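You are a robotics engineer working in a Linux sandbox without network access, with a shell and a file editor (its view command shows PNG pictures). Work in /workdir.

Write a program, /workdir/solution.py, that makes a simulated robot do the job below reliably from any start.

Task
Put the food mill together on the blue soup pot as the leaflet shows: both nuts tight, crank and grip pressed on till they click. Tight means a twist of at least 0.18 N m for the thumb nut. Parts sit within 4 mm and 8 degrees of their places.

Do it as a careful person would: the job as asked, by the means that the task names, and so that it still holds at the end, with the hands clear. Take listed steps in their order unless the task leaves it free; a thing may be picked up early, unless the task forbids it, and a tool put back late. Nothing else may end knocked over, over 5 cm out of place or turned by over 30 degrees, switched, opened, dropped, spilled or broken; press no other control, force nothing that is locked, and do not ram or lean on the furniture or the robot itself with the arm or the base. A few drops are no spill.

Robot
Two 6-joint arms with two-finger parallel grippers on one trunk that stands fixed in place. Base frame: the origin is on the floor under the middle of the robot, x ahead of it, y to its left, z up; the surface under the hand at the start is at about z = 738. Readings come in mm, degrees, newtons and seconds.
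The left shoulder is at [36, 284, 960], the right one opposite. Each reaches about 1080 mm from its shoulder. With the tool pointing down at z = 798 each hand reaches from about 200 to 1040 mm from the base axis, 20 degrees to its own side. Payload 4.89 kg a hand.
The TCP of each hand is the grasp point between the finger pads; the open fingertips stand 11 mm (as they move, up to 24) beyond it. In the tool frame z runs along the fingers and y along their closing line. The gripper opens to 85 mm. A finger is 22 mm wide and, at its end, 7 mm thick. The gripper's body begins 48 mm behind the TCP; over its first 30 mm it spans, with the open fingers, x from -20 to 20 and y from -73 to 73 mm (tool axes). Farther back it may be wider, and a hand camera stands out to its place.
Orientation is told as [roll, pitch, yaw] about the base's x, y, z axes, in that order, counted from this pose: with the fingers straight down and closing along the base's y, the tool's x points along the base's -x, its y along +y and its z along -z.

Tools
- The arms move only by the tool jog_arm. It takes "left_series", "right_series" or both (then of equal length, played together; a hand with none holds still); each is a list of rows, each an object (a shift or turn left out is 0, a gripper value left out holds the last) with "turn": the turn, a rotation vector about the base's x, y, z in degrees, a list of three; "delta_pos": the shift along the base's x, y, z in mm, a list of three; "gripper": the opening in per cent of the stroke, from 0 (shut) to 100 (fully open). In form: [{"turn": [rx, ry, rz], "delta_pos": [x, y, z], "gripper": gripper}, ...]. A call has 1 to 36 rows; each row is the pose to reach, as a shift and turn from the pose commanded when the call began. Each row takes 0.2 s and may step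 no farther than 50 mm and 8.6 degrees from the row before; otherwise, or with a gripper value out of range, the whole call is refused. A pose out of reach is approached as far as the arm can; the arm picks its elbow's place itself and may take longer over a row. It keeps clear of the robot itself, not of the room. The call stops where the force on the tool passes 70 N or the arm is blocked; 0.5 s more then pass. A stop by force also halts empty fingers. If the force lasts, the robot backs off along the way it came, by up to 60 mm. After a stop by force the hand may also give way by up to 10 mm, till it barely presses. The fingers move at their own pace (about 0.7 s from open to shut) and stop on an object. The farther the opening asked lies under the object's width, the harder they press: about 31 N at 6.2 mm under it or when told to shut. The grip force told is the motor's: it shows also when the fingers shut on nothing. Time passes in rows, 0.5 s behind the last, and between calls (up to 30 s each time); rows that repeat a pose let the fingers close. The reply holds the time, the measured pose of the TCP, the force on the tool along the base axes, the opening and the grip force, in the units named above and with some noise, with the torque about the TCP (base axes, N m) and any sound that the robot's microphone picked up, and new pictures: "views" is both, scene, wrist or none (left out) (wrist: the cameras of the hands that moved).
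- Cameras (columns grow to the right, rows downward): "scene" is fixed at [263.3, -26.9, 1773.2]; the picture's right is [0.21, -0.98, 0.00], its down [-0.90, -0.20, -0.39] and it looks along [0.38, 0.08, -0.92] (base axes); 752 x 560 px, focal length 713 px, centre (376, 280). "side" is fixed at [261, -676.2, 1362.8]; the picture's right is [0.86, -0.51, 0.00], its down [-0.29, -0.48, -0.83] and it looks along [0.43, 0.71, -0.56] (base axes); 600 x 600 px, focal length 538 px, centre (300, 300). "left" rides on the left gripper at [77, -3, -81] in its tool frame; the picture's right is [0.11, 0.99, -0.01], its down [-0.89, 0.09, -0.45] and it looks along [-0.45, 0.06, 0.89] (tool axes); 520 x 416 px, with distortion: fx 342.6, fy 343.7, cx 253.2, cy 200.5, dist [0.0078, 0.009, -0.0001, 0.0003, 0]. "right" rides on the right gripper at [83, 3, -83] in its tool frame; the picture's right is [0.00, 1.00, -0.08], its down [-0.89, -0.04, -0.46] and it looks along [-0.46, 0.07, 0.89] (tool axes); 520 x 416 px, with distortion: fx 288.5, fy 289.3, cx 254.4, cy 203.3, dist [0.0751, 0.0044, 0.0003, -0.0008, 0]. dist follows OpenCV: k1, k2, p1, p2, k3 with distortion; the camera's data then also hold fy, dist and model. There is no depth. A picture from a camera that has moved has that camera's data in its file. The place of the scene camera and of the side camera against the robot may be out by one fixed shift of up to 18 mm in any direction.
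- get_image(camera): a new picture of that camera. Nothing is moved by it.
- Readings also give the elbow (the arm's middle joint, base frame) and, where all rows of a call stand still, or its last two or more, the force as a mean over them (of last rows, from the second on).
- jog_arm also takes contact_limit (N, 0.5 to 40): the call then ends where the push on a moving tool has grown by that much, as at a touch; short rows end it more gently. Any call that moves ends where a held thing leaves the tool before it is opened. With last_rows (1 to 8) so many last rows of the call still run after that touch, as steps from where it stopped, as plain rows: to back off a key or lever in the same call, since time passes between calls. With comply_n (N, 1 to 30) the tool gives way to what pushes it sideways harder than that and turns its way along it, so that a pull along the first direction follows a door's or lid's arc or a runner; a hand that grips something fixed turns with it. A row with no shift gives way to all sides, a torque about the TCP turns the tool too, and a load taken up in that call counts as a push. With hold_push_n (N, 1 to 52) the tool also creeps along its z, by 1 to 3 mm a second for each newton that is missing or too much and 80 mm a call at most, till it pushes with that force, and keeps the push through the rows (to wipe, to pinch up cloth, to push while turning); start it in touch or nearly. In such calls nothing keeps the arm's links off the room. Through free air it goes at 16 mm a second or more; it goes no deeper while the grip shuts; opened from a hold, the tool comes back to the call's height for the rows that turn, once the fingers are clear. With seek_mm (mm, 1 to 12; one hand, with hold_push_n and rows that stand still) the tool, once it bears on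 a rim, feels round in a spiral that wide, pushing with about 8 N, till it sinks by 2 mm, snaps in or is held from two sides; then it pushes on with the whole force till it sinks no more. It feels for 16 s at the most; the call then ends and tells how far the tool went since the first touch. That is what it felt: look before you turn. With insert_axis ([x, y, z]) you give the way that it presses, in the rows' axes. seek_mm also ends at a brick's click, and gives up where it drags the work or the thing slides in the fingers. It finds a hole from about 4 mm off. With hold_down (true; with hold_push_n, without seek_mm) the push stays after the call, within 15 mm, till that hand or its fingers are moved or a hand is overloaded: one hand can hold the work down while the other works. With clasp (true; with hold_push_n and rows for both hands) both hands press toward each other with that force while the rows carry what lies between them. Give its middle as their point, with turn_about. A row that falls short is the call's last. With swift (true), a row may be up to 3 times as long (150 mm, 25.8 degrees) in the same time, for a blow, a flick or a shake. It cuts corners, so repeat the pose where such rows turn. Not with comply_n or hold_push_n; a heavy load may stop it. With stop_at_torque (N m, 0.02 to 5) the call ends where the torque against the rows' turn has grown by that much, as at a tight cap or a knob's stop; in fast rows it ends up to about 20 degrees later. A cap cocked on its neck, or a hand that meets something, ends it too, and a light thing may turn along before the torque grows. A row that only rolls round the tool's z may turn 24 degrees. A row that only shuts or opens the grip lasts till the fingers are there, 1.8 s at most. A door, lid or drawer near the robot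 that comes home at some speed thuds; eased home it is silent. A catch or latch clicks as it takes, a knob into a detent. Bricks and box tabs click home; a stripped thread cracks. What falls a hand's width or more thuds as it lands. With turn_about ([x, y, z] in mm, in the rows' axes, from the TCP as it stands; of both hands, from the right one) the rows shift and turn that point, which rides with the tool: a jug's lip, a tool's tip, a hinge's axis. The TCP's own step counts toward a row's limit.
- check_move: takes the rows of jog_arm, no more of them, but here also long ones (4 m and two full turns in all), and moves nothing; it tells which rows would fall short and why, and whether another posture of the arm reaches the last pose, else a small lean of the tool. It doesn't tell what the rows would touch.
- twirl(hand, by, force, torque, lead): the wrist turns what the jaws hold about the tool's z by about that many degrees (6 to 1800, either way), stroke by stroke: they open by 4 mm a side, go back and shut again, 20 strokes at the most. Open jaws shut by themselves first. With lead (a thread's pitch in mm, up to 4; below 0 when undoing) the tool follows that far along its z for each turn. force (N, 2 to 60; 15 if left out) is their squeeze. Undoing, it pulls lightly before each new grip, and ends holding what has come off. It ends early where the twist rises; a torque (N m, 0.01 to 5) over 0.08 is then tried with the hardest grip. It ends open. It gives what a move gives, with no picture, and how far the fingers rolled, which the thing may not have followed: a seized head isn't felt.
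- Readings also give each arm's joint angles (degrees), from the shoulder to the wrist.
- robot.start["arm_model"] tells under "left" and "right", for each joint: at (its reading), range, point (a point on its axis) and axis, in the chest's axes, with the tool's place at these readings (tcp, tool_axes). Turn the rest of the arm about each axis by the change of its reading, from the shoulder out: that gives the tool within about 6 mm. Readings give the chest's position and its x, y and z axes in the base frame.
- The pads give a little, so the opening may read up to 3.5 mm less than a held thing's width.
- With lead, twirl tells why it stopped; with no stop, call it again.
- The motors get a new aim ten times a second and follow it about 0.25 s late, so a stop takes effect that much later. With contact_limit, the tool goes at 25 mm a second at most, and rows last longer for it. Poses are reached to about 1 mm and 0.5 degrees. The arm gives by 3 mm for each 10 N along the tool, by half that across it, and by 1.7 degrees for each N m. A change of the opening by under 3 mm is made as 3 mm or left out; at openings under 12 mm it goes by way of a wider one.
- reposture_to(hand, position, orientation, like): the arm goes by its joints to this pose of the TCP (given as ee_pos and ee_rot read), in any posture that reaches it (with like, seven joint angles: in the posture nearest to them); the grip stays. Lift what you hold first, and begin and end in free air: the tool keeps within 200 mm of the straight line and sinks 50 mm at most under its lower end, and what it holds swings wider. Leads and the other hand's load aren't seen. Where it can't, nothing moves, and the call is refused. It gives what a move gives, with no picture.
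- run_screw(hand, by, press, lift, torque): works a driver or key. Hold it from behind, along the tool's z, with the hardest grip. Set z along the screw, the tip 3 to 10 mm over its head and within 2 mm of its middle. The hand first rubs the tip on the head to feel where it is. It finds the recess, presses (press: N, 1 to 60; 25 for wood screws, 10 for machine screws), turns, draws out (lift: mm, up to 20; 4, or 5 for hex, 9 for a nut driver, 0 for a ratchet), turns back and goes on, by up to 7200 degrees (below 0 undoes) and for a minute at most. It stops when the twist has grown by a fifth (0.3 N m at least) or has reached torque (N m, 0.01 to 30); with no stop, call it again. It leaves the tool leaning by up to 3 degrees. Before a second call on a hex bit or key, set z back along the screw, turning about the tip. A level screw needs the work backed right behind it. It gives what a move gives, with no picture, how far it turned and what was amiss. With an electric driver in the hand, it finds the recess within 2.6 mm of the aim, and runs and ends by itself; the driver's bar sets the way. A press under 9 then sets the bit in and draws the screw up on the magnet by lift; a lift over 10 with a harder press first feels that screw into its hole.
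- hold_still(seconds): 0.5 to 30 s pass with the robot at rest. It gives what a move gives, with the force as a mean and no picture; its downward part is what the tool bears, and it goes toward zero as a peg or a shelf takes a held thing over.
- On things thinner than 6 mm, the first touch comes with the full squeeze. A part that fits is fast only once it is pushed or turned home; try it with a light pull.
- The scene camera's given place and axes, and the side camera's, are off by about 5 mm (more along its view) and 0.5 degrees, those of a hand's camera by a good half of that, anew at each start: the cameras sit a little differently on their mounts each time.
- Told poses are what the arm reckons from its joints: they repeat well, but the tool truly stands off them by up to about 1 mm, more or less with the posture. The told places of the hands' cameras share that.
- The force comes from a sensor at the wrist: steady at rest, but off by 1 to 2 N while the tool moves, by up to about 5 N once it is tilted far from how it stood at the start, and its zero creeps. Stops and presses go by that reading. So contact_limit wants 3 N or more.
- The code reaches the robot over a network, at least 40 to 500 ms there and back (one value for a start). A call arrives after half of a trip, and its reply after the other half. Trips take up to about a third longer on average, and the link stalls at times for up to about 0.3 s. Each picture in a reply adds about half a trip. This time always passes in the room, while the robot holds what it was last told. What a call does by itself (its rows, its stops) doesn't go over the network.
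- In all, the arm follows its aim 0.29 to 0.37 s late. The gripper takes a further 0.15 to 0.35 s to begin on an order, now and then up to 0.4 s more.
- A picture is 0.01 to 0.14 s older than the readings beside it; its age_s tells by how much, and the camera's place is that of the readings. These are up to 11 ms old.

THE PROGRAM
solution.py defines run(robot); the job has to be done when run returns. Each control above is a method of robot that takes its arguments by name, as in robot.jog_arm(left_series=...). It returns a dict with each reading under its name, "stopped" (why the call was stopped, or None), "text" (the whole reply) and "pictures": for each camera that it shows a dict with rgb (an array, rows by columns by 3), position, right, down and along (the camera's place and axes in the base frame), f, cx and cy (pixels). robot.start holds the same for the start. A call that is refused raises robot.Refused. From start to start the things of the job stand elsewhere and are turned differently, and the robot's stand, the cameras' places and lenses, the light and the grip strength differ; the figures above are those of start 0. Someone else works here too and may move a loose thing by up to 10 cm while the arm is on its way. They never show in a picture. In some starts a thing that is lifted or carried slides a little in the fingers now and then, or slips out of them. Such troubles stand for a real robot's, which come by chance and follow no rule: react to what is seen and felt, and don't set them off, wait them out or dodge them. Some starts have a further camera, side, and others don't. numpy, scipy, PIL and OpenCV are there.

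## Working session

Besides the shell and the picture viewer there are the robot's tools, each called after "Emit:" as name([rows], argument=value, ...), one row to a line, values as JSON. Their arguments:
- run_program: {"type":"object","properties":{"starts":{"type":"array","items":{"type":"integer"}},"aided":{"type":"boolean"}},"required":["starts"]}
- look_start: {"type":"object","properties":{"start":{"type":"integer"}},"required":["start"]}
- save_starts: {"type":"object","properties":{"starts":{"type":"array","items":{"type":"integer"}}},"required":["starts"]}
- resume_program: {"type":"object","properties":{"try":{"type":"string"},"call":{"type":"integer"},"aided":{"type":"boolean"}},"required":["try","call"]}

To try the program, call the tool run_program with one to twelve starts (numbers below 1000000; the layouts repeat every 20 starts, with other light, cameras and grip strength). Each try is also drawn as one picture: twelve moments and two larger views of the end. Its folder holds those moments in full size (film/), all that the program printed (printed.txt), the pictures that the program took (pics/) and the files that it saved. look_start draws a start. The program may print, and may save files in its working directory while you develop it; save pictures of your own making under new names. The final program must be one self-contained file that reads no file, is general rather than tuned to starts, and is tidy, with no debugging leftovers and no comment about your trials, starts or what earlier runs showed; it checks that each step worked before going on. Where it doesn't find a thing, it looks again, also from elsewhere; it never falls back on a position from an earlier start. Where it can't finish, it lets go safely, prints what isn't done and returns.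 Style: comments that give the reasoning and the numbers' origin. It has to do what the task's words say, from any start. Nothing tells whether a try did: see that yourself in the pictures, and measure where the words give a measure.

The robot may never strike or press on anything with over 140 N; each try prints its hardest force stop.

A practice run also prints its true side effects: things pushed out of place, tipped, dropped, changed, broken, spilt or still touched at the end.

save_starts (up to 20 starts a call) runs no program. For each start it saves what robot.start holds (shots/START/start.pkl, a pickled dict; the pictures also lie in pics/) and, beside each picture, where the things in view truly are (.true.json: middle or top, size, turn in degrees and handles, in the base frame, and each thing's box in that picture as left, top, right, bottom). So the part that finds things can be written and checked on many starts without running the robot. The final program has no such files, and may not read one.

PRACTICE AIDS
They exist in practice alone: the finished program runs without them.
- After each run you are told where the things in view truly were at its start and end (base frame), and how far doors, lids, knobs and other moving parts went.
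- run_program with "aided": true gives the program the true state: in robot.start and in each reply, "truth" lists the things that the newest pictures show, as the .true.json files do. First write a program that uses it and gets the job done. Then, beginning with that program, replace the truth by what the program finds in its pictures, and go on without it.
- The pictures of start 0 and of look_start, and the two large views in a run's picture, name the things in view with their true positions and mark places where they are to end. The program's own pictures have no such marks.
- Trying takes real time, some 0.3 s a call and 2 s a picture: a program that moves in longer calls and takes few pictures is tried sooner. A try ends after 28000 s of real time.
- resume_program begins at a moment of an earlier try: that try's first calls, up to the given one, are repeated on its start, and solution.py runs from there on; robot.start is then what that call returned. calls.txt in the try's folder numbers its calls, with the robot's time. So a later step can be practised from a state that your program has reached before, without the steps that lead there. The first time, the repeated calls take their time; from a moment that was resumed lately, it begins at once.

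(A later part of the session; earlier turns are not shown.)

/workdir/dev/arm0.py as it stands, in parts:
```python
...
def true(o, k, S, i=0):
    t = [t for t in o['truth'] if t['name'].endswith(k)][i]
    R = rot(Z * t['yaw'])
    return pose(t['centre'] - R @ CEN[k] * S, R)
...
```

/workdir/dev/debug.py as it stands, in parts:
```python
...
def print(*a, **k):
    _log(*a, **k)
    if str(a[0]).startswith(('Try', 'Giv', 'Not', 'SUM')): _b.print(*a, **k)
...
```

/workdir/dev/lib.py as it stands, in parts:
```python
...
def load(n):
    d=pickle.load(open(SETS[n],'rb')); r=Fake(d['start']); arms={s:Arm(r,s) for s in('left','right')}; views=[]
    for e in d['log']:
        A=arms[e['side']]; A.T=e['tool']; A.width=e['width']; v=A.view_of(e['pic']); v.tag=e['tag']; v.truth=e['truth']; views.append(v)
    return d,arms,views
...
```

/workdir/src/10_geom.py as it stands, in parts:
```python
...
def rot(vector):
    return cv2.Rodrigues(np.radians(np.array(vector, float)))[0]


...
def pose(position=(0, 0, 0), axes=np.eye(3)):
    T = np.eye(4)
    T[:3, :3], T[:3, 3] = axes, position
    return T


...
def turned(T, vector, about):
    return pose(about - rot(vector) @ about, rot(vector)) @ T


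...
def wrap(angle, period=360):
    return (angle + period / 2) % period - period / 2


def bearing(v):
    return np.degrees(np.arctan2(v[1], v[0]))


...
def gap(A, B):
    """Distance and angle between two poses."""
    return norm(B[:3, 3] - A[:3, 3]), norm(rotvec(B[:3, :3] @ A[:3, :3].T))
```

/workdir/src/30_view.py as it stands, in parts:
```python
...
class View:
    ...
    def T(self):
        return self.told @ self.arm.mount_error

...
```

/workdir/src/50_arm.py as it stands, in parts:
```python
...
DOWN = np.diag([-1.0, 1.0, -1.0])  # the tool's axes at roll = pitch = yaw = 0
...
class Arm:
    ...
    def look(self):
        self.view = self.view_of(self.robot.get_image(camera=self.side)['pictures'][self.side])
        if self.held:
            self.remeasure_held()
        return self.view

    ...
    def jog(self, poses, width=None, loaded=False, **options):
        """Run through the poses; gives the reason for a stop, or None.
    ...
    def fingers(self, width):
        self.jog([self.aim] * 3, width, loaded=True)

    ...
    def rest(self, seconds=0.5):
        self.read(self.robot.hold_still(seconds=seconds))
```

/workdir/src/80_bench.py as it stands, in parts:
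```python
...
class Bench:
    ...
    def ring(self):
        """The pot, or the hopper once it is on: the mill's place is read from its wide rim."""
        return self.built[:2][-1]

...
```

```bash
cd /workdir && cat src/90_job.py; cat dev/debug.py; cat dev/resume.py; cat build.py
```

```text
# --------------------------------------------------------------------------
# The job
# --------------------------------------------------------------------------

ORDER = ('hopper', 'disc', 'paddle', 'spring', 'bar', 'nut', 'nut', 'crank', 'grip')  # the leaflet's steps
ANY_YAW = range(0, 360, 15)

# A part goes onto its host at `mouth` (host's frame), and its foot ends `depth` below that.
# It stays `proud` of that till it is screwed or pressed. The yaws count from the ring, as
# the leaflet's view from above has them: ears over the pot's handles, crank along the bar.
Seat = namedtuple('Seat', 'host mouth depth proud yaws')
SEATS = {'hopper': Seat('pot', (0, 0, 76), 31, 0, (0, 180)),
         'disc': Seat('hopper', (0, 0, 10.5), 7.5, 0, ANY_YAW),
         'paddle': Seat('disc', (0, 0, 20.6), 17.7, 0, (0, 180)),
         'spring': Seat('paddle', (0, 0, 86.2), 60, 0, ANY_YAW),
         'bar': Seat('hopper', (0, 0, 92), 32, 0, (0, 180)),
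         'nut': Seat('hopper', (STUD_X, 0, 78.4), 8.4, 6.3, ANY_YAW),
         'crank': Seat('paddle', (0, 0, 86.2), 12.2, 1.1, (0,)),
         'grip': Seat('crank', (CRANK_PIN_X, 0, 25.5), 17.3, 2.7, ANY_YAW)}

TIGHT, TWIST_AIM = 0.18, 0.25  # N m: what the task asks, and that with a margin for the sensor's noise
PITCH = 1.0  # of the studs' M6 thread
HARDEST_PRESS = 55.0  # N: push fits take up to 45


class Job(Bench):
    def __init__(self, robot):
        super().__init__(robot)
        self.done = 0  # steps of ORDER

    def host(self, kind):
        return next(part for part in self.built if part.kind == SEATS[kind].host)

    def seats(self, kind):
        """The poses in which a part of this kind would be home."""
        seat, host = SEATS[kind], self.host(kind)
        mouths = [host.at(seat.mouth)]
        if kind == 'nut':
            mouths.append(host.at(np.multiply(seat.mouth, [-1, 1, 1])))
            mouths = [m for m in mouths if not any(p.kind == 'nut' and norm(p.centre - m) < 30 for p in self.built)]
        yaw = bearing(self.ring.T[:3, 0])
        return [upright(m - Z * seat.depth * host.scale, yaw + turn) for m in mouths for turn in seat.yaws]

    def goals(self, part):
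        """The seats with a cost each: the hopper's handle should not come to hang over a loose part."""
        def cost(T):
            handle = part.posed(T).at([0, -125, 0])
            return sum(15 * ramp(norm((p.centre - handle)[:2]), 110, 50) for p in self.loose if p is not part)
        return [(cost(T) if part.kind == 'hopper' else 0, T) for T in self.seats(part.kind)]

    # ---- taking and leaving

    def close_on(self, arm, part, grasp):
        """Shut the fingers on a part, after a last look to see that it has not been moved."""
        self.travel(self.use(arm), part.T @ grasp.T @ pose(-APPROACH * Z), opening(grasp))
        before = part.centre
        if not self.follow(part, [arm.look()], (1.5, 1.5, 0.1), 0.2) or norm(part.centre - before) > 3:
            raise Setback(f'the {part.kind} has been moved')
        T = part.T @ grasp.T
        arm.go(T @ pose(-(APPROACH - 8) * Z))
        if arm.feel(T, 5) and gap(arm.T, T)[0] > 2:
            raise Setback(f'the fingers met something on their way to the {part.kind}')
        arm.fingers(0)
        if abs(arm.width - grasp.width) > (2 if grasp.width < 5 else 4):
            raise Setback(f'the fingers shut to {arm.width:.0f} mm, which is not the {part.kind}')

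    def take(self, arm, part, grasp):
        self.close_on(arm, part, grasp)
        # The pads centre and square the part; along them it stays where it was seen.
        missed = (inv(part.T @ grasp.T) @ arm.T)[:3, 3] * [1, 0, 1]
        self.loose.remove(part)
        part.T, arm.held, arm.taken_at = inv(grasp.T @ pose(missed)), part, arm.T
        arm.go(shifted(arm.aim, 25 * Z), step=5)
        arm.look()

    def let_go(self, arm):
        """Open a little, for there may be no room for more, and draw the fingers off."""
        if arm.held:
            part, arm.held = arm.held, None
            part.T = arm.T @ part.T
            self.loose.append(part)
        arm.fingers(max(arm.width + SPARE_TO_LEAVE, 16))
        arm.go(arm.aim @ pose(-20 * Z), step=5)
        arm.go(self.above(arm, arm.aim), step=15)

    def put_down(self, arm, T):
        """Bring the tool to a pose at which the load stands on something, and leave it there."""
        self.travel(arm, shifted(T, 20 * Z))
        arm.feel(shifted(T, -2 * Z), 3.5, 1.5)
        self.let_go(arm)

    def free_spots(self, part):
        """Bare places on the worktop in front of the pot, those that both arms reach well first."""
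        taken = np.concatenate([self.room.obstacles(self.others(part)),
                                board_points(self.overviews, (550, 0), self.room.table, self.built[:1], 270)])
        front = min(p.centre[0] for p in self.parts) - 130  # the worktop's edge is 60 or more beyond that
        spots = np.mgrid[max(front, 400):720:20, -160:161:20].reshape(2, -1).T
        room = cKDTree(taken[:, :2]).query(spots)[0] - part.radius
        order = np.argsort(norm(spots - [520, 0]) - 5 * np.minimum(room, 80))
        return [spot for spot, free in zip(spots[order], room[order]) if free > 20]

    def relay(self, part, boards):
        """No one grasp brings the part to its seat: lay it down where, and as, the next grasp can.

        Failing that, lay it nearer to upright.
        """
        others, fallback = self.others(part), None
        for spot, turn in itertools.product(self.free_spots(part)[:40:20], sorted(RESTS[part.kind], key=norm)):
            lying = resting(part, turn, self.room.table)
            poses = [upright([*spot, 0], yaw) @ shifted(lying.T, lying.centre * [-1, -1, 0]) for yaw in ANY_YAW]
            for group in [[T] for T in poses[::3]] if turn.any() else [poses]:
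                plan = best_plan(self.room, self.arms, part, [(0, T) for T in group], self.parts, boards)
                if not plan:
                    continue
                there = part.posed(group[plan.goal])
                if best_plan(self.room, self.arms, there, self.goals(part), others + [there], boards[:0],
                             part.kind == 'nut'):
                    return plan, there.T
                if not fallback and there.tilt < part.tilt - 30:
                    fallback = plan, there.T
        if not fallback:
            raise Setback(f'no hand can get at the {part.kind}')
        return fallback

    def draw_nearer(self):
        """Slide the pot toward the robot if no arm could turn a nut on the far stud, with 8 mm to spare."""
        pot = self.built[0]
        over_studs = pot.at([(x, 0, 125) for x in (-STUD_X, STUD_X)]) + 30 * Z

        def reached(point):
            return any(arm.strain(pose(point, DOWN)) < np.inf for arm in self.arms)
        way = next((d for d in range(0, 200, 4) if all(reached(p - d * X) for p in over_studs)), 0)
        if not way:
            return
        ring = self.ring
        self.check_around(ring.centre, self.look_at(self.nearer_arm(ring.centre), ring.sample(), 260, []), (3, 3, 0.1))
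        shift = -(way + 8) * X
        plan = best_plan(self.room, self.arms, ring, [(0, shifted(ring.T, shift))], self.loose + [ring], np.zeros((0, 3)))
        if not plan:
            raise Setback('the pot is out of reach')
        self.close_on(plan.arm, ring, plan.grasp)
        start = plan.arm.T
        plan.arm.feel(shifted(plan.arm.aim, shift), 20, 2)
        self.move(ring, shifted(ring.T, (plan.arm.T - start)[:3, 3] * [1, 1, 0]))
        self.let_go(plan.arm)
        plan.arm.fingers(STROKE)

    # ---- putting a part on the mill

    def sight_mill(self, kind, views, shift):
        """Refit the mill, and the part's own host, which has some play in it."""
        if not self.follow(self.ring, views, shift, (0.05, 0.05, 2)):
            return False
        host = self.host(kind)
        if host is not self.ring:
            self.follow(host, views, np.minimum(shift, 1.5), (0.5, 0.5, 5) if len(views) > 1 else 0.2)
        return True

    def insert(self, arm, goal):
        """Aim the held part by sight and lower it by touch, till it rests where it should."""
        part, seat = arm.held, SEATS[arm.held.kind]
        way_in = Z * (seat.depth - seat.proud) * part.scale

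        def home():
            return shifted(self.seats(part.kind)[goal] @ inv(part.T), Z * seat.proud * part.scale)

        def short_by():
            return (arm.T @ part.T - home() @ part.T)[2, 3]

        slack = 4.5 if part.kind == 'hopper' else 1.3 if part.kind == 'nut' else 2.2
        for _ in range(4):
            if arm.strain(home()) == np.inf and arm.posture(home())[0] > STRETCH + 3:
                raise Setback(f'the seat of the {part.kind} has got out of reach')
            views = self.look_past_load(arm, home(), self.host(part.kind))
            if not self.sight_mill(part.kind, views, (4, 4, 0.2)):
                mark, found = search(self.ring.kind, [part.scale], views, self.ring.T[2, 3] - 5, self.loose)
                if mark < LIKELY:
                    raise Setback('the pot has been moved')
                self.move(self.ring, upright([*found.T[:2, 3], self.ring.T[2, 3]], bearing(found.T[:3, 0])))
                continue
            self.travel(arm, shifted(home(), way_in + 10 * Z))
            if not self.sight_mill(part.kind, [arm.look()], (0.5, 0.5, 0.05)):
                continue
            if part.kind == 'bar':  # it meets the shaft first, and draws that upright before the studs come
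                shaft = self.built[3].at(SEATS['spring'].mouth)
                lean = (shaft - self.seats('bar')[goal][:3, 3]) * [1, 1, 0]
                arm.go(shifted(home(), lean + way_in + 4 * Z), step=3)
                if not arm.feel(shifted(home(), lean + way_in - 5 * Z), 4, 1.5):
                    arm.feel(shifted(home(), way_in - 10 * Z), 4, 1.5)
            else:
                arm.go(shifted(home(), way_in + 4 * Z), step=3)
            touched = arm.feel(shifted(home(), -3 * Z), 5 if part.kind == 'hopper' else 4, 1.5)
            if short_by() > slack and part.kind != 'nut':
                arm.jog([arm.aim] * 4, hold_push_n=6, seek_mm=3, insert_axis=[0, 0, -1])
            if short_by() < slack and touched:
                return
            arm.go(shifted(arm.aim, way_in + 10 * Z), step=4)
        raise Setback(f'the {part.kind} does not go onto its seat')

    def confirm(self, arm, part):
        """See that the part sits on the mill; it then counts as built."""
        others = self.others(part)
        arm.fingers(STROKE)
        views = self.look_at(arm, part.sample(), 170 + part.radius / 2, others, 2)
        if not self.follow(self.ring, views):
            self.find_mill(views)
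        home = min(self.seats(part.kind), key=lambda T: sum(gap(T, part.T)))
        found = fit(part.posed(home), views, (2, 2, 1), (1, 1, 5), others, (7, 5, 3, 2, 2))
        shares, shown = np.transpose([found.support(v, others) for v in views])
        if shares @ shown <= LIKELY * shown.sum() or gap(found.T, home)[0] > 3.5 or found.tilt > 4:
            raise Setback(f'the {part.kind} does not sit in its place')
        part.T = found.T
        self.loose.remove(part)
        self.built.append(part)

    def screw_on(self, arm):
        """Start the held nut with most of a turn under light pressure, twirl it down, and tighten it."""
        nut = arm.held
        axis = (arm.T @ nut.T)[:3, 3]
        start = arm.T[2, 3]
        arm.jog([turned(arm.aim, -Z * a, axis) for a in np.arange(8, 145, 8)], hold_push_n=4)
        print('  started', arm.T[2, 3] - start, arm.force, arm.torque)
        arm.held = None
        self.loose.append(nut)
        nut.T = min(self.seats('nut'), key=lambda T: norm(T[:3, 3] - axis))
        arm.fingers(arm.width + SPARE_TO_LEAVE)
        axes = rot(Z * bearing(axis - arm.base)) @ DOWN
        for turns in range(12):
            sunk = min((turns + 0.4) * PITCH, SEATS['nut'].proud * nut.scale)
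            arm.go(pose([*axis[:2], start - sunk], axes))
            if arm.twirl(by=360, lead=PITCH, torque=0.08):
                break
        else:
            raise Setback('the nut does not run down')
        arm.go(pose([*axis[:2], start - SEATS['nut'].proud * nut.scale], axes))
        arm.rest()
        zero = arm.torque[2]
        arm.fingers(0)
        twist = 0.0
        for _ in range(40):
            arm.jog([turned(arm.aim, -2 * Z, axis)] * 3, loaded=True)
            twist = max(twist, arm.torque[2] - zero)
            print('%.2f' % (arm.torque[2] - zero), end=' ')
            if twist > TWIST_AIM:
                break
        print('turns', turns)
        self.let_go(arm)
        if twist < TIGHT:
            raise Setback('the nut is not tight')

    def press_home(self, arm, part):
        """Press on top of the part with shut fingers till it clicks. The arm gives 3 mm to 10 N."""
        arm.fingers(0)
        top = part.at([0, 0, 19.6 if part.kind == 'crank' else 40.2])
        T = pose(top + Z * fingertip(0), rot(Z * bearing(top - arm.base)) @ DOWN)
        self.travel(arm, shifted(T, 8 * Z))
        arm.rest()
        zero = arm.force[2]
        arm.feel(shifted(T, -4 * Z), 4, 1.5)
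        for _ in range(20):
            if 'snap' in arm.heard or arm.force[2] - zero > HARDEST_PRESS:
                break
            arm.jog([shifted(arm.aim, -2 * Z)] * 3, loaded=True)
            print('%.0f' % (arm.force[2] - zero), end=' ')
        print(arm.heard)
        arm.go(shifted(T, 20 * Z), step=6)
        if 'snap' not in arm.heard:
            raise Setback(f'the {part.kind} did not click')

    def mount(self, kind):
        part = next(p for p in self.loose[::-1] if p.kind == kind)
        if kind in ('hopper', 'nut'):
            self.draw_nearer()
        for _ in range(4):
            boards = self.locate(part)
            plan = best_plan(self.room, self.arms, part, self.goals(part), self.parts, boards, kind == 'nut')
            if plan:
                break
            plan, spot = self.relay(part, boards)
            self.take(plan.arm, part, plan.grasp)
            self.put_down(plan.arm, spot @ inv(part.T))
            plan.arm.fingers(STROKE)
        else:
            raise Setback(f'the {kind} cannot be brought upright')
        arm = plan.arm
        self.take(arm, part, plan.grasp)
        arm.heard.clear()
        self.insert(arm, plan.goal)
        if kind == 'nut':
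            self.screw_on(arm)
        else:
            self.let_go(arm)
        if kind in ('crank', 'grip'):
            self.press_home(arm, part)
        self.confirm(arm, part)

    def clear_hands(self):
        """After a setback: put back what is held, and leave both hands open and raised."""
        for arm in self.arms:
            if arm.held and arm.width > 1.5:
                self.put_down(arm, arm.taken_at)
            elif arm.width < STROKE - 5:
                self.let_go(arm)
            arm.fingers(STROKE)

    def run(self):
        self.survey(ORDER)
        for kind in ORDER:
            for attempts_left in range(3, -1, -1):
                try:
                    self.mount(kind)
                    break
                except Setback as setback:
                    if not attempts_left:
                        raise
                    print(f'Trying again: {setback}.')
                    self.clear_hands()
            self.done += 1
            print(f'The {kind} is on.')


def run(robot):
    job = Job(robot)
    try:
        job.run()
    except (Setback, robot.Refused) as trouble:
        print(f'Giving up: {trouble}. Not done: {", ".join(ORDER[job.done:])}.')
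        job.clear_hands()
    for arm in job.arms:
        job.travel(arm, arm.park)


# ---------------- development hooks (not part of the final program)
import time as _time, pickle as _pickle, builtins as _b, traceback as _tb
np.set_printoptions(precision=1, suppress=True, linewidth=200)
_LOG = open('log.txt', 'w'); _S = dict(calls=0, t=0, depth=0, truth=[], job=None, views=[], states={})
def _log(*a, end='\n'):
    _LOG.write('%s%s' % (' '.join(map(str, a)), end)); _LOG.flush()
def print(*a, **k):
    _log(*a, **k)
    if str(a[0]).startswith(('Try', 'Giv', 'Not', 'SUM')): _b.print(*a, **k)
class _Robot:
    def __init__(s, r): s.r = r; s.start = r.start; s.Refused = r.Refused
    def __getattr__(s, n):
        def call(**k):
            _S['calls'] += 1
            o = getattr(s.r, n)(**k); _S['t'] = o.get('time_s', 0); _S['truth'] = o.get('truth', [])
            opts = {a: b for a, b in k.items() if not a.endswith('series') and a not in ('camera', 'seconds')}
            side = k.get('hand') or ('left' if 'left_series' in k else 'right')
            if opts or o['stopped'] or o.get('heard'):
                _log('      #%d %s %s -> %s %s pos %s F %s w %.1f' % (_S['calls'], n, opts, (o['stopped'] or '')[:70], o.get('heard') or '', o[side + '_ee_pos'], o[side + '_ft_force'], o[side + '_width']),
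                     {a: b for a, b in o.items() if not a.startswith(('left', 'right', 'chest')) and a not in ('text', 'pictures', 'stopped', 'time_s', 'truth', 'heard')} or '')
            return o
        return call
def _d(p): return '%s%s y%.1f t%.1f' % (p.kind, p.T[:3, 3], bearing(p.T[:3, 0]), p.tilt) if p else None
def _wrap(cls, name, before=None, after=None):
    f = getattr(cls, name) if cls else globals()[name]
    def g(*a, **k):
        pre = before(*a, **k) if before else None
        r = f(*a, **k)
        if after: after(r, pre, *a, **k)
        return r
    setattr(cls, name, g) if cls else globals().__setitem__(name, g)
def _state(job):
    return dict(built=[(p.kind, p.T, p.scale) for p in job.built], loose=[(p.kind, p.T, p.scale) for p in job.loose], done=job.done,
                room=(job.room.table, job.room.walls, job.room.points), arms=[dict(mount=a.mount, mount_error=a.mount_error, white=a.white, aim=a.aim, taken_at=a.taken_at, held=a.held and (a.held.kind, a.held.T, a.held.scale)) for a in job.arms])
def _step(name):
    def b(job, *a, **k):
        _log('%s #%d t=%.0f cpu=%.0f' % (name.upper(), _S['calls'], _S['t'], _time.process_time()), *[_d(x) if isinstance(x, Part) else x.side if isinstance(x, Arm) else x for x in a if isinstance(x, (Part, Arm, str))])
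        _S['states'][_S['calls']] = _state(job)
    return b
for _n in 'mount calibrate locate relay take insert screw_on press_home confirm clear_hands find_mill put_down tighten final_check'.split():
    if hasattr(Job, _n): _wrap(Job, _n, _step(_n))
def _looked(v, pre, arm):
    v.call = _S['calls']; job = _S['job']
    _S['views'].append(dict(call=v.call, side=arm.side, png=cv2.imencode('.png', np.dstack([v.rgb, v.usable]))[1], K=v.K, told=v.told, tool=arm.T, width=arm.width, state=_state(job), truth=_S['truth']))
_wrap(Arm, 'look', None, _looked)
def _held(r, pre, arm):
    T0, v = pre; p = arm.load_at(arm.T)
    _log('    held #%d %s shift %s turn %s sup %.2f/%.2f' % (_S['calls'], p.kind, arm.held.centre - arm.held.posed(T0).centre, rotvec(arm.held.T[:3, :3] @ T0[:3, :3].T), *p.support(v)))
_wrap(Arm, 'remeasure_held', lambda arm: (arm.held.T, arm.view), _held)
def _fol(r, T0, job, part, views, *a, **k):
    sup = [part.support(v, job.others(part)) for v in views]
    if not r or part in job.built or len(views) == 1 and norm(views[0].eye - part.centre) < 200:
        _log('    follow #%d %s %s d %s %s' % (_S['calls'], part.kind, r, part.T[:3, 3] - T0[:3, 3], rotvec(part.T[:3, :3] @ T0[:3, :3].T)), *['%.2f/%.2f' % s for s in sup])
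_wrap(Job, 'follow', lambda job, part, *a, **k: part.T, _fol)
_wrap(Job, 'inspect', None, lambda r, pre, job, part: _log('    inspect', _d(part), r and '%.2f' % verdict(part, r, job.others(part))))
_wrap(Job, 'confirm', None, lambda r, pre, job, arm, part: _log('    built', _d(part), 'in pot', _d(part.posed(inv(job.built[0].T) @ part.T))))
_wrap(Job, 'calibrate', None, lambda r, pre, job, arm, pot: _log('    calib', _d(r[0]), 's %.4f' % r[0].scale, arm.mount_error[:3, 3], '%.2f' % min(r[0].support(v)[0] for v in r[1])))
_wrap(None, 'search', None, lambda r, pre, kind, s, views, *a, **k: _log('    search', kind, len(views), '%.2f' % r[0], _d(r[1])))
_wrap(None, 'best_plan', None, lambda r, pre, *a, **k: _log('    plan', r and '%s cost %.0f lean %.0f' % (r.arm.side, r.cost, angle_between(r.grasp.T[:3, 2], -Z))))
_wrap(Job, '__init__', lambda job, r: _S.__setitem__('job', job))
_run = run
def run(robot):
    try: _run(_Robot(robot))
    except Exception:
        _log(_tb.format_exc()); raise
    finally:
        _pickle.dump(dict(views=_S['views'], states=_S['states'], start={k: v for k, v in robot.start.items()}), open('views.pkl', 'wb'))
        print('SUM done %d calls %d pics %d cpu %.0f' % (_S['job'].done, _S['calls'], len(_S['views']), _time.process_time()))
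"""python3 dev/resume.py RUN STATECALL script.py : solution.py that restores the job's state and runs script's go(job)."""
import sys,pickle,base64,zlib
sys.path.insert(0,'/workdir'); from build import source
d=pickle.load(open('/workdir/runs/%s/views.pkl'%sys.argv[1],'rb')); n=int(sys.argv[2])
st=d['states'].get(n) or [v for v in d['views'] if v['call']==n][0]['state']
start={k:v for k,v in d['start'].items() if k!='pictures'}; start['pictures']={k:dict(v,rgb=None) for k,v in d['start']['pictures'].items() if k in('left','right')}
ov=[dict(v,state=None) for v in d['views'][:8]] if len(sys.argv)>4 else []
blob=base64.b85encode(zlib.compress(pickle.dumps((st,start,ov))))
open('/workdir/solution.py','w').write(source()+open('/workdir/dev/debug.py').read()+'''
def _run(robot):
    import base64,zlib
    st,start,ov=_pickle.loads(zlib.decompress(base64.b85decode(%r)))
    for p in start['pictures'].values(): p['rgb']=np.zeros((416,520,3),np.uint8)
    now=robot.start; robot.start=start; job=Job(robot); job.done=st['done']
    job.built=[Part(*a) for a in st['built']]; job.loose=[Part(*a) for a in st['loose']]
    job.room.table,job.room.walls,job.room.points=st['room']; job.room.leaflet=cKDTree(job.room.points)
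    for a,s in zip(job.arms,st['arms']):
        a.__dict__.update(s); a.held=s['held'] and Part(*s['held']); a.read(now); a.aim=a.T
    for v in ov:
        im=cv2.imdecode(v['png'],-1); job.overviews.append(View(im[...,:3].copy(),im[...,3].copy(),v['K'],v['told'],job.arms[v['side']=='right']))
    go(job)
'''%blob+open(sys.argv[3]).read())
import glob,sys
def source(): return ''.join(open(f).read() for f in sorted(glob.glob('/workdir/src/*.py')))
if __name__=='__main__':
    s=source()
    for f in sys.argv[1:]: s+=open(f).read()
    open('/workdir/solution.py','w').write(s); print(len(s.splitlines()),'lines')
```

```bash
cd /workdir; cat > /tmp/e1.py <<'E'
def go(job):
    arm=[a for a in job.arms if a.held][0]; nut=arm.held; arm.held=None
    axis=arm.T[:3,3].copy()
    yaw=bearing(job.ring.T[:3,0]); h=bearing(axis-arm.base)
    yaw=h+wrap(yaw+12-h,180)
    _b.print('yaw',yaw,h,arm.T[:3,3],arm.width)
    for lim in (0.25,0.3,0.35,0.42,0.5):
        arm.go(pose(axis,rot(Z*yaw)@DOWN))
        arm.rest(); z=arm.torque[2]
        arm.fingers(0); T0=arm.T
        s=arm.jog([turned(arm.aim,-Z*a,axis) for a in np.arange(1,31)*1.0],loaded=True,stop_at_torque=lim)
        _b.print(lim,s,'turned %.1f'%gap(T0,arm.T)[1],'tq %.2f'%(arm.torque[2]-z),arm.force,arm.heard)
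        arm.fingers(36)
        arm.look()
        _b.print([(t['name'],t.get('middle'),t.get('turn')) for t in _S['truth'] if any(k in t['name'] for k in ('hopper','nut','pot'))])
E
python3 dev/resume.py 011_start9 221 /tmp/e1.py; ls shots/9/pics | head; python3 -c "
import json;print(json.load(open('shots/9/pics/000_scene.true.json'))[:2])" | cut -c1-600
```

```text
000_left.json
000_left.png
000_left.true.json
000_right.json
000_right.png
000_right.true.json
000_scene.json
000_scene.png
000_scene.true.json
000_side.jsonTraceback (most recent call last):
  File "<string>", line 2, in <module>
    import json;print(json.load(open('shots/9/pics/000_scene.true.json'))[:2])
                      ~~~~~~~~~~~~~~~~~~~~~~~~~~~~~~~~~~~~~~~~~~~~~~~~~~~^^^^
KeyError: slice(None, 2, None)
```

```bash
cd /workdir && python3 -c "
import json;d=json.load(open('shots/9/pics/000_scene.true.json'));print(str(d)[:700])"; cat tr.py; grep -n "def true_part" -A12 dev/lib.py
```

```text
{'time_s': 0.0, 'things': [{'name': 'blue soup pot', 'centre': [674.0, -8.0, 776.0], 'size': [215.0, 151.0, 77.0], 'yaw': 14.0, 'tilt': 0, 'foot_top_z': [738.0, 814.0], 'box': [343, 172, 445, 299]}, {'name': 'mill hopper', 'centre': [752.0, 278.0, 787.0], 'size': [211.0, 228.0, 79.0], 'yaw': 136.0, 'tilt': 0, 'foot_top_z': [748.0, 826.0], 'box': [161, 160, 272, 273]}, {'name': 'sieve disc', 'centre': [713.0, -192.0, 758.0], 'size': [96.0, 96.0, 21.0], 'yaw': -89.0, 'tilt': 0, 'foot_top_z': [748.0, 769.0], 'box': [474, 182, 535, 238]}, {'name': 'mill paddle', 'centre': [790.0, -346.0, 791.0], 'size': [90.0, 90.0, 87.0], 'yaw': -14.0, 'tilt': 0, 'foot_top_z': [748.0, 834.0], 'box': [563, 127, 
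import json,glob,sys
def truth(s):
    T=[]
    for f in glob.glob(f'shots/{s}/pics/*.true.json'):
        for t in json.load(open(f))['things']:
            if not any(u['name']==t['name'] and u['centre']==t['centre'] for u in T): T.append(t)
    return T
if __name__=='__main__':
    names=['blue soup pot','mill hopper','sieve disc','mill paddle','mill spring','bridge bar','thumb nut','mill crank','red crank grip','beech board','cherry board','food mill leaflet']
    allT={s:truth(s) for s in range(20)}
    print(set(t['name'] for T in allT.values() for t in T))
    for n in names:
        print(n)
        for s in range(20):
            for t in allT[s]:
                if t['name']==n: print(' ',s,*[int(x) for x in t['centre']],'|',*[int(x) for x in t['size']],'| yaw',int(t['yaw']),'tilt',t['tilt'],*[int(x) for x in t['foot_top_z']],{k:v for k,v in t.items() if k not in('name','centre','size','yaw','tilt','foot_top_z','box')} or '')
15:def true_part(t,s):
16-    k=kind(t); R=rot(Z*t['yaw']); return Part(k,pose(np.array(t['centre'])-R@np.array(CEN[k])*s,R),s)
17-def draw(view,parts,zoom=2,crop=None,others=()):
18-    im=cv2.resize(view.rgb,None,fx=zoom,fy=zoom,interpolation=cv2.INTER_CUBIC)
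19-    for p in parts:
20-        pts,tg,L,sh=p.edges(view,[o for o in list(parts)+list(others) if o is not p])
21-        if not len(pts): continue
22-        w=view.match(pts,tg,2)[2]
23-        for u,k in zip(view.project(pts),w):
24-            x,y=np.int32(((u+.5)*zoom-.5).round()); im[max(y,0):y+1+(zoom>2),max(x,0):x+1+(zoom>2)]=(0,255,0) if k>0 else (255,0,255)
25-    if crop:
26-        c=(view.project(parts[0].centre)+.5)*zoom; im=cv2.getRectSubPix(im,(crop,crop),(float(round(c[0]))+.5,float(round(c[1]))+.5))
27-    return im[::-1,::-1]
```

Emit:
resume_program(try="011_start9", call=237, aided=true)

```text
start 9: the program ran to its end; ended at 797 s after 30 calls; force stops 0; side effects: none; picture: runs/013_start9/film.png
truly, at the start (base frame, mm): blue soup pot middle [674.0, -8.0, 776.0], turned 14.0 degrees; mill hopper middle [752.0, 278.0, 787.0], turned 136.0 degrees; sieve disc middle [713.0, -192.0, 758.0], turned -89.0 degrees; mill paddle middle [790.0, -346.0, 791.0], turned -14.0 degrees; mill spring middle [580.0, 323.0, 761.0], turned -76.0 degrees; bridge bar middle [611.0, -248.0, 753.0], turned -68.0 degrees; thumb nut middle [575.0, -301.0, 755.0], turned -55.0 degrees; thumb nut middle [552.0, -358.0, 755.0], turned 94.0 degrees; mill crank middle [532.0, -171.0, 760.0], turned -68.0 degrees; red crank grip middle [559.0, 200.0, 761.0], turned -133.0 degrees; beech board middle [721.0, 269.0, 743.0], turned -99.0 degrees; cherry board middle [646.0, -238.0, 743.0], turned -87.0 degrees
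truly, at the end (base frame, mm): blue soup pot middle [674.0, -8.0, 776.0], turned 14.0 degrees; mill hopper middle [670.0, 21.0, 824.0], turned -170.0 degrees; sieve disc middle [676.0, -9.0, 798.0], turned -78.0 degrees; mill paddle middle [676.0, -8.0, 834.0], turned 12.0 degrees; mill spring middle [676.0, -8.0, 830.0], turned -98.0 degrees; bridge bar middle [675.0, -10.0, 850.0], turned 10.0 degrees; thumb nut middle [575.0, -301.0, 755.0], turned -55.0 degrees; thumb nut middle [584.0, -27.0, 862.0], turned 74.0 degrees; mill crank middle [532.0, -171.0, 760.0], turned -68.0 degrees; red crank grip middle [559.0, 200.0, 761.0], turned -134.0 degrees; cherry board middle [646.0, -238.0, 743.0], turned -87.0 degrees; beech board middle [721.0, 269.0, 743.0], turned -99.0 degrees; food mill leaflet middle [961.0, -27.0, 866.0], turned -97.0 degrees
yaw 23.923238396866658 36.76131670449406 [584.1 -28.2 882.7] 39.6
0.25 stopped in row 14 (right hand): the torque grew by the amount asked; the commanded pose is now the measured one turned 11.8 tq 0.07 [ 0.1  1.7 -0.3] []
[('blue soup pot', None, None), ('mill hopper', None, None), ('thumb nut', None, None), ('thumb nut', None, None)]
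0.3 stopped in row 17 (right hand): the torque grew by the amount asked; the commanded pose is now the measured one turned 15.2 tq -0.15 [ 0.2 -1.  -0.1] []
[('blue soup pot', None, None), ('mill hopper', None, None), ('thumb nut', None, None), ('thumb nut', None, None)]
0.35 stopped in row 19 (right hand): the torque grew by the amount asked; the commanded pose is now the measured one turned 17.5 tq -0.11 [-0.1  0.1  0.5] []
[('blue soup pot', None, None), ('mill hopper', None, None), ('thumb nut', None, None), ('thumb nut', None, None)]
0.42 stopped in row 25 (right hand): the torque grew by the amount asked; the commanded pose is now the measured one turned 23.3 tq -0.13 [-1.4  0.7  0.1] []
[('blue soup pot', None, None), ('mill hopper', None, None), ('thumb nut', None, None), ('thumb nut', None, None)]
0.5 None turned 29.2 tq 0.46 [-0.1  3.9 -0.1] []
[('blue soup pot', None, None), ('mill hopper', None, None), ('thumb nut', None, None), ('thumb nut', None, None)]
SUM done 5 calls 30 pics 5 cpu 1
```

```bash
cd /workdir && python3 -c "
import pickle
d=pickle.load(open('runs/013_start9/views.pkl','rb'))
for v in d['views']: print([(t['name'][-6:],t['centre'],t['yaw']) for t in v['truth'] if any(k in t['name'] for k in ('hopper','nut','pot'))])
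d=pickle.load(open('runs/011_start9/views.pkl','rb'))
for v in d['views']:
  if 215<v['call']<275: print(v['call'],[(t['name'][-6:],t['centre'],t['yaw']) for t in v['truth'] if any(k in t['name'] for k in ('hopper','nut','pot'))])
"
```

```text
[('up pot', [674.0, -8.0, 776.0], 14.0), ('hopper', [669.0, 21.0, 824.0], -169.0), ('mb nut', [575.0, -301.0, 755.0], -55.0), ('mb nut', [584.0, -28.0, 862.0], 87.0)]
[('up pot', [674.0, -8.0, 776.0], 14.0), ('hopper', [669.0, 21.0, 824.0], -169.0), ('mb nut', [575.0, -301.0, 755.0], -55.0), ('mb nut', [584.0, -28.0, 862.0], 85.0)]
[('up pot', [674.0, -8.0, 776.0], 14.0), ('hopper', [669.0, 21.0, 824.0], -169.0), ('mb nut', [575.0, -301.0, 755.0], -55.0), ('mb nut', [584.0, -28.0, 862.0], 83.0)]
[('up pot', [674.0, -8.0, 776.0], 14.0), ('hopper', [669.0, 21.0, 824.0], -169.0), ('mb nut', [575.0, -301.0, 755.0], -55.0), ('mb nut', [584.0, -27.0, 862.0], 78.0)]
[('up pot', [674.0, -8.0, 776.0], 14.0), ('hopper', [670.0, 21.0, 824.0], -170.0), ('mb nut', [575.0, -301.0, 755.0], -55.0), ('mb nut', [584.0, -27.0, 862.0], 74.0)]
217 [('up pot', [674.0, -8.0, 776.0], 14.0), ('hopper', [668.0, 23.0, 824.0], -168.0), ('mb nut', [575.0, -301.0, 755.0], -55.0), ('mb nut', [703.0, -118.0, 900.0], 113.0)]
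219 [('up pot', [674.0, -8.0, 776.0], 14.0), ('hopper', [668.0, 23.0, 824.0], -168.0), ('mb nut', [575.0, -301.0, 755.0], -55.0), ('mb nut', [583.0, -28.0, 881.0], 114.0)]
252 [('up pot', [674.0, -8.0, 776.0], 14.0), ('hopper', [669.0, 21.0, 824.0], -169.0), ('mb nut', [575.0, -301.0, 755.0], -55.0), ('mb nut', [584.0, -28.0, 862.0], 84.0)]
254 [('up pot', [674.0, -8.0, 776.0], 14.0), ('hopper', [669.0, 21.0, 824.0], -169.0), ('mb nut', [575.0, -301.0, 755.0], -55.0), ('mb nut', [584.0, -28.0, 862.0], 84.0)]
256 [('up pot', [674.0, -8.0, 776.0], 14.0), ('hopper', [669.0, 21.0, 824.0], -169.0), ('mb nut', [575.0, -301.0, 755.0], -55.0), ('mb nut', [584.0, -28.0, 862.0], 84.0)]
258 [('up pot', [674.0, -8.0, 776.0], 14.0), ('hopper', [669.0, 21.0, 824.0], -169.0), ('mb nut', [575.0, -301.0, 755.0], -55.0), ('mb nut', [584.0, -28.0, 862.0], 84.0)]
260 [('up pot', [674.0, -8.0, 776.0], 14.0), ('hopper', [669.0, 21.0, 824.0], -169.0), ('mb nut', [575.0, -301.0, 755.0], -55.0), ('mb nut', [584.0, -28.0, 862.0], 84.0)]
262 [('up pot', [674.0, -8.0, 776.0], 14.0), ('hopper', [669.0, 21.0, 824.0], -169.0), ('mb nut', [575.0, -301.0, 755.0], -55.0), ('mb nut', [584.0, -28.0, 862.0], 84.0)]
267 [('up pot', [674.0, -8.0, 776.0], 14.0), ('hopper', [669.0, 21.0, 824.0], -169.0), ('mb nut', [574.0, -301.0, 780.0], -55.0), ('mb nut', [584.0, -28.0, 862.0], 84.0)]
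269 [('up pot', [674.0, -8.0, 776.0], 14.0), ('hopper', [669.0, 21.0, 824.0], -169.0), ('mb nut', [737.0, 7.0, 900.0], -44.0), ('mb nut', [584.0, -28.0, 862.0], 84.0)]
271 [('up pot', [674.0, -8.0, 776.0], 14.0), ('hopper', [669.0, 21.0, 824.0], -169.0), ('mb nut', [737.0, -113.0, 900.0], -45.0), ('mb nut', [584.0, -28.0, 862.0], 84.0)]
273 [('up pot', [674.0, -8.0, 776.0], 14.0), ('hopper', [669.0, 21.0, 824.0], -169.0), ('mb nut', [767.0, 8.0, 880.0], -44.0), ('mb nut', [584.0, -28.0, 862.0], 84.0)]
```

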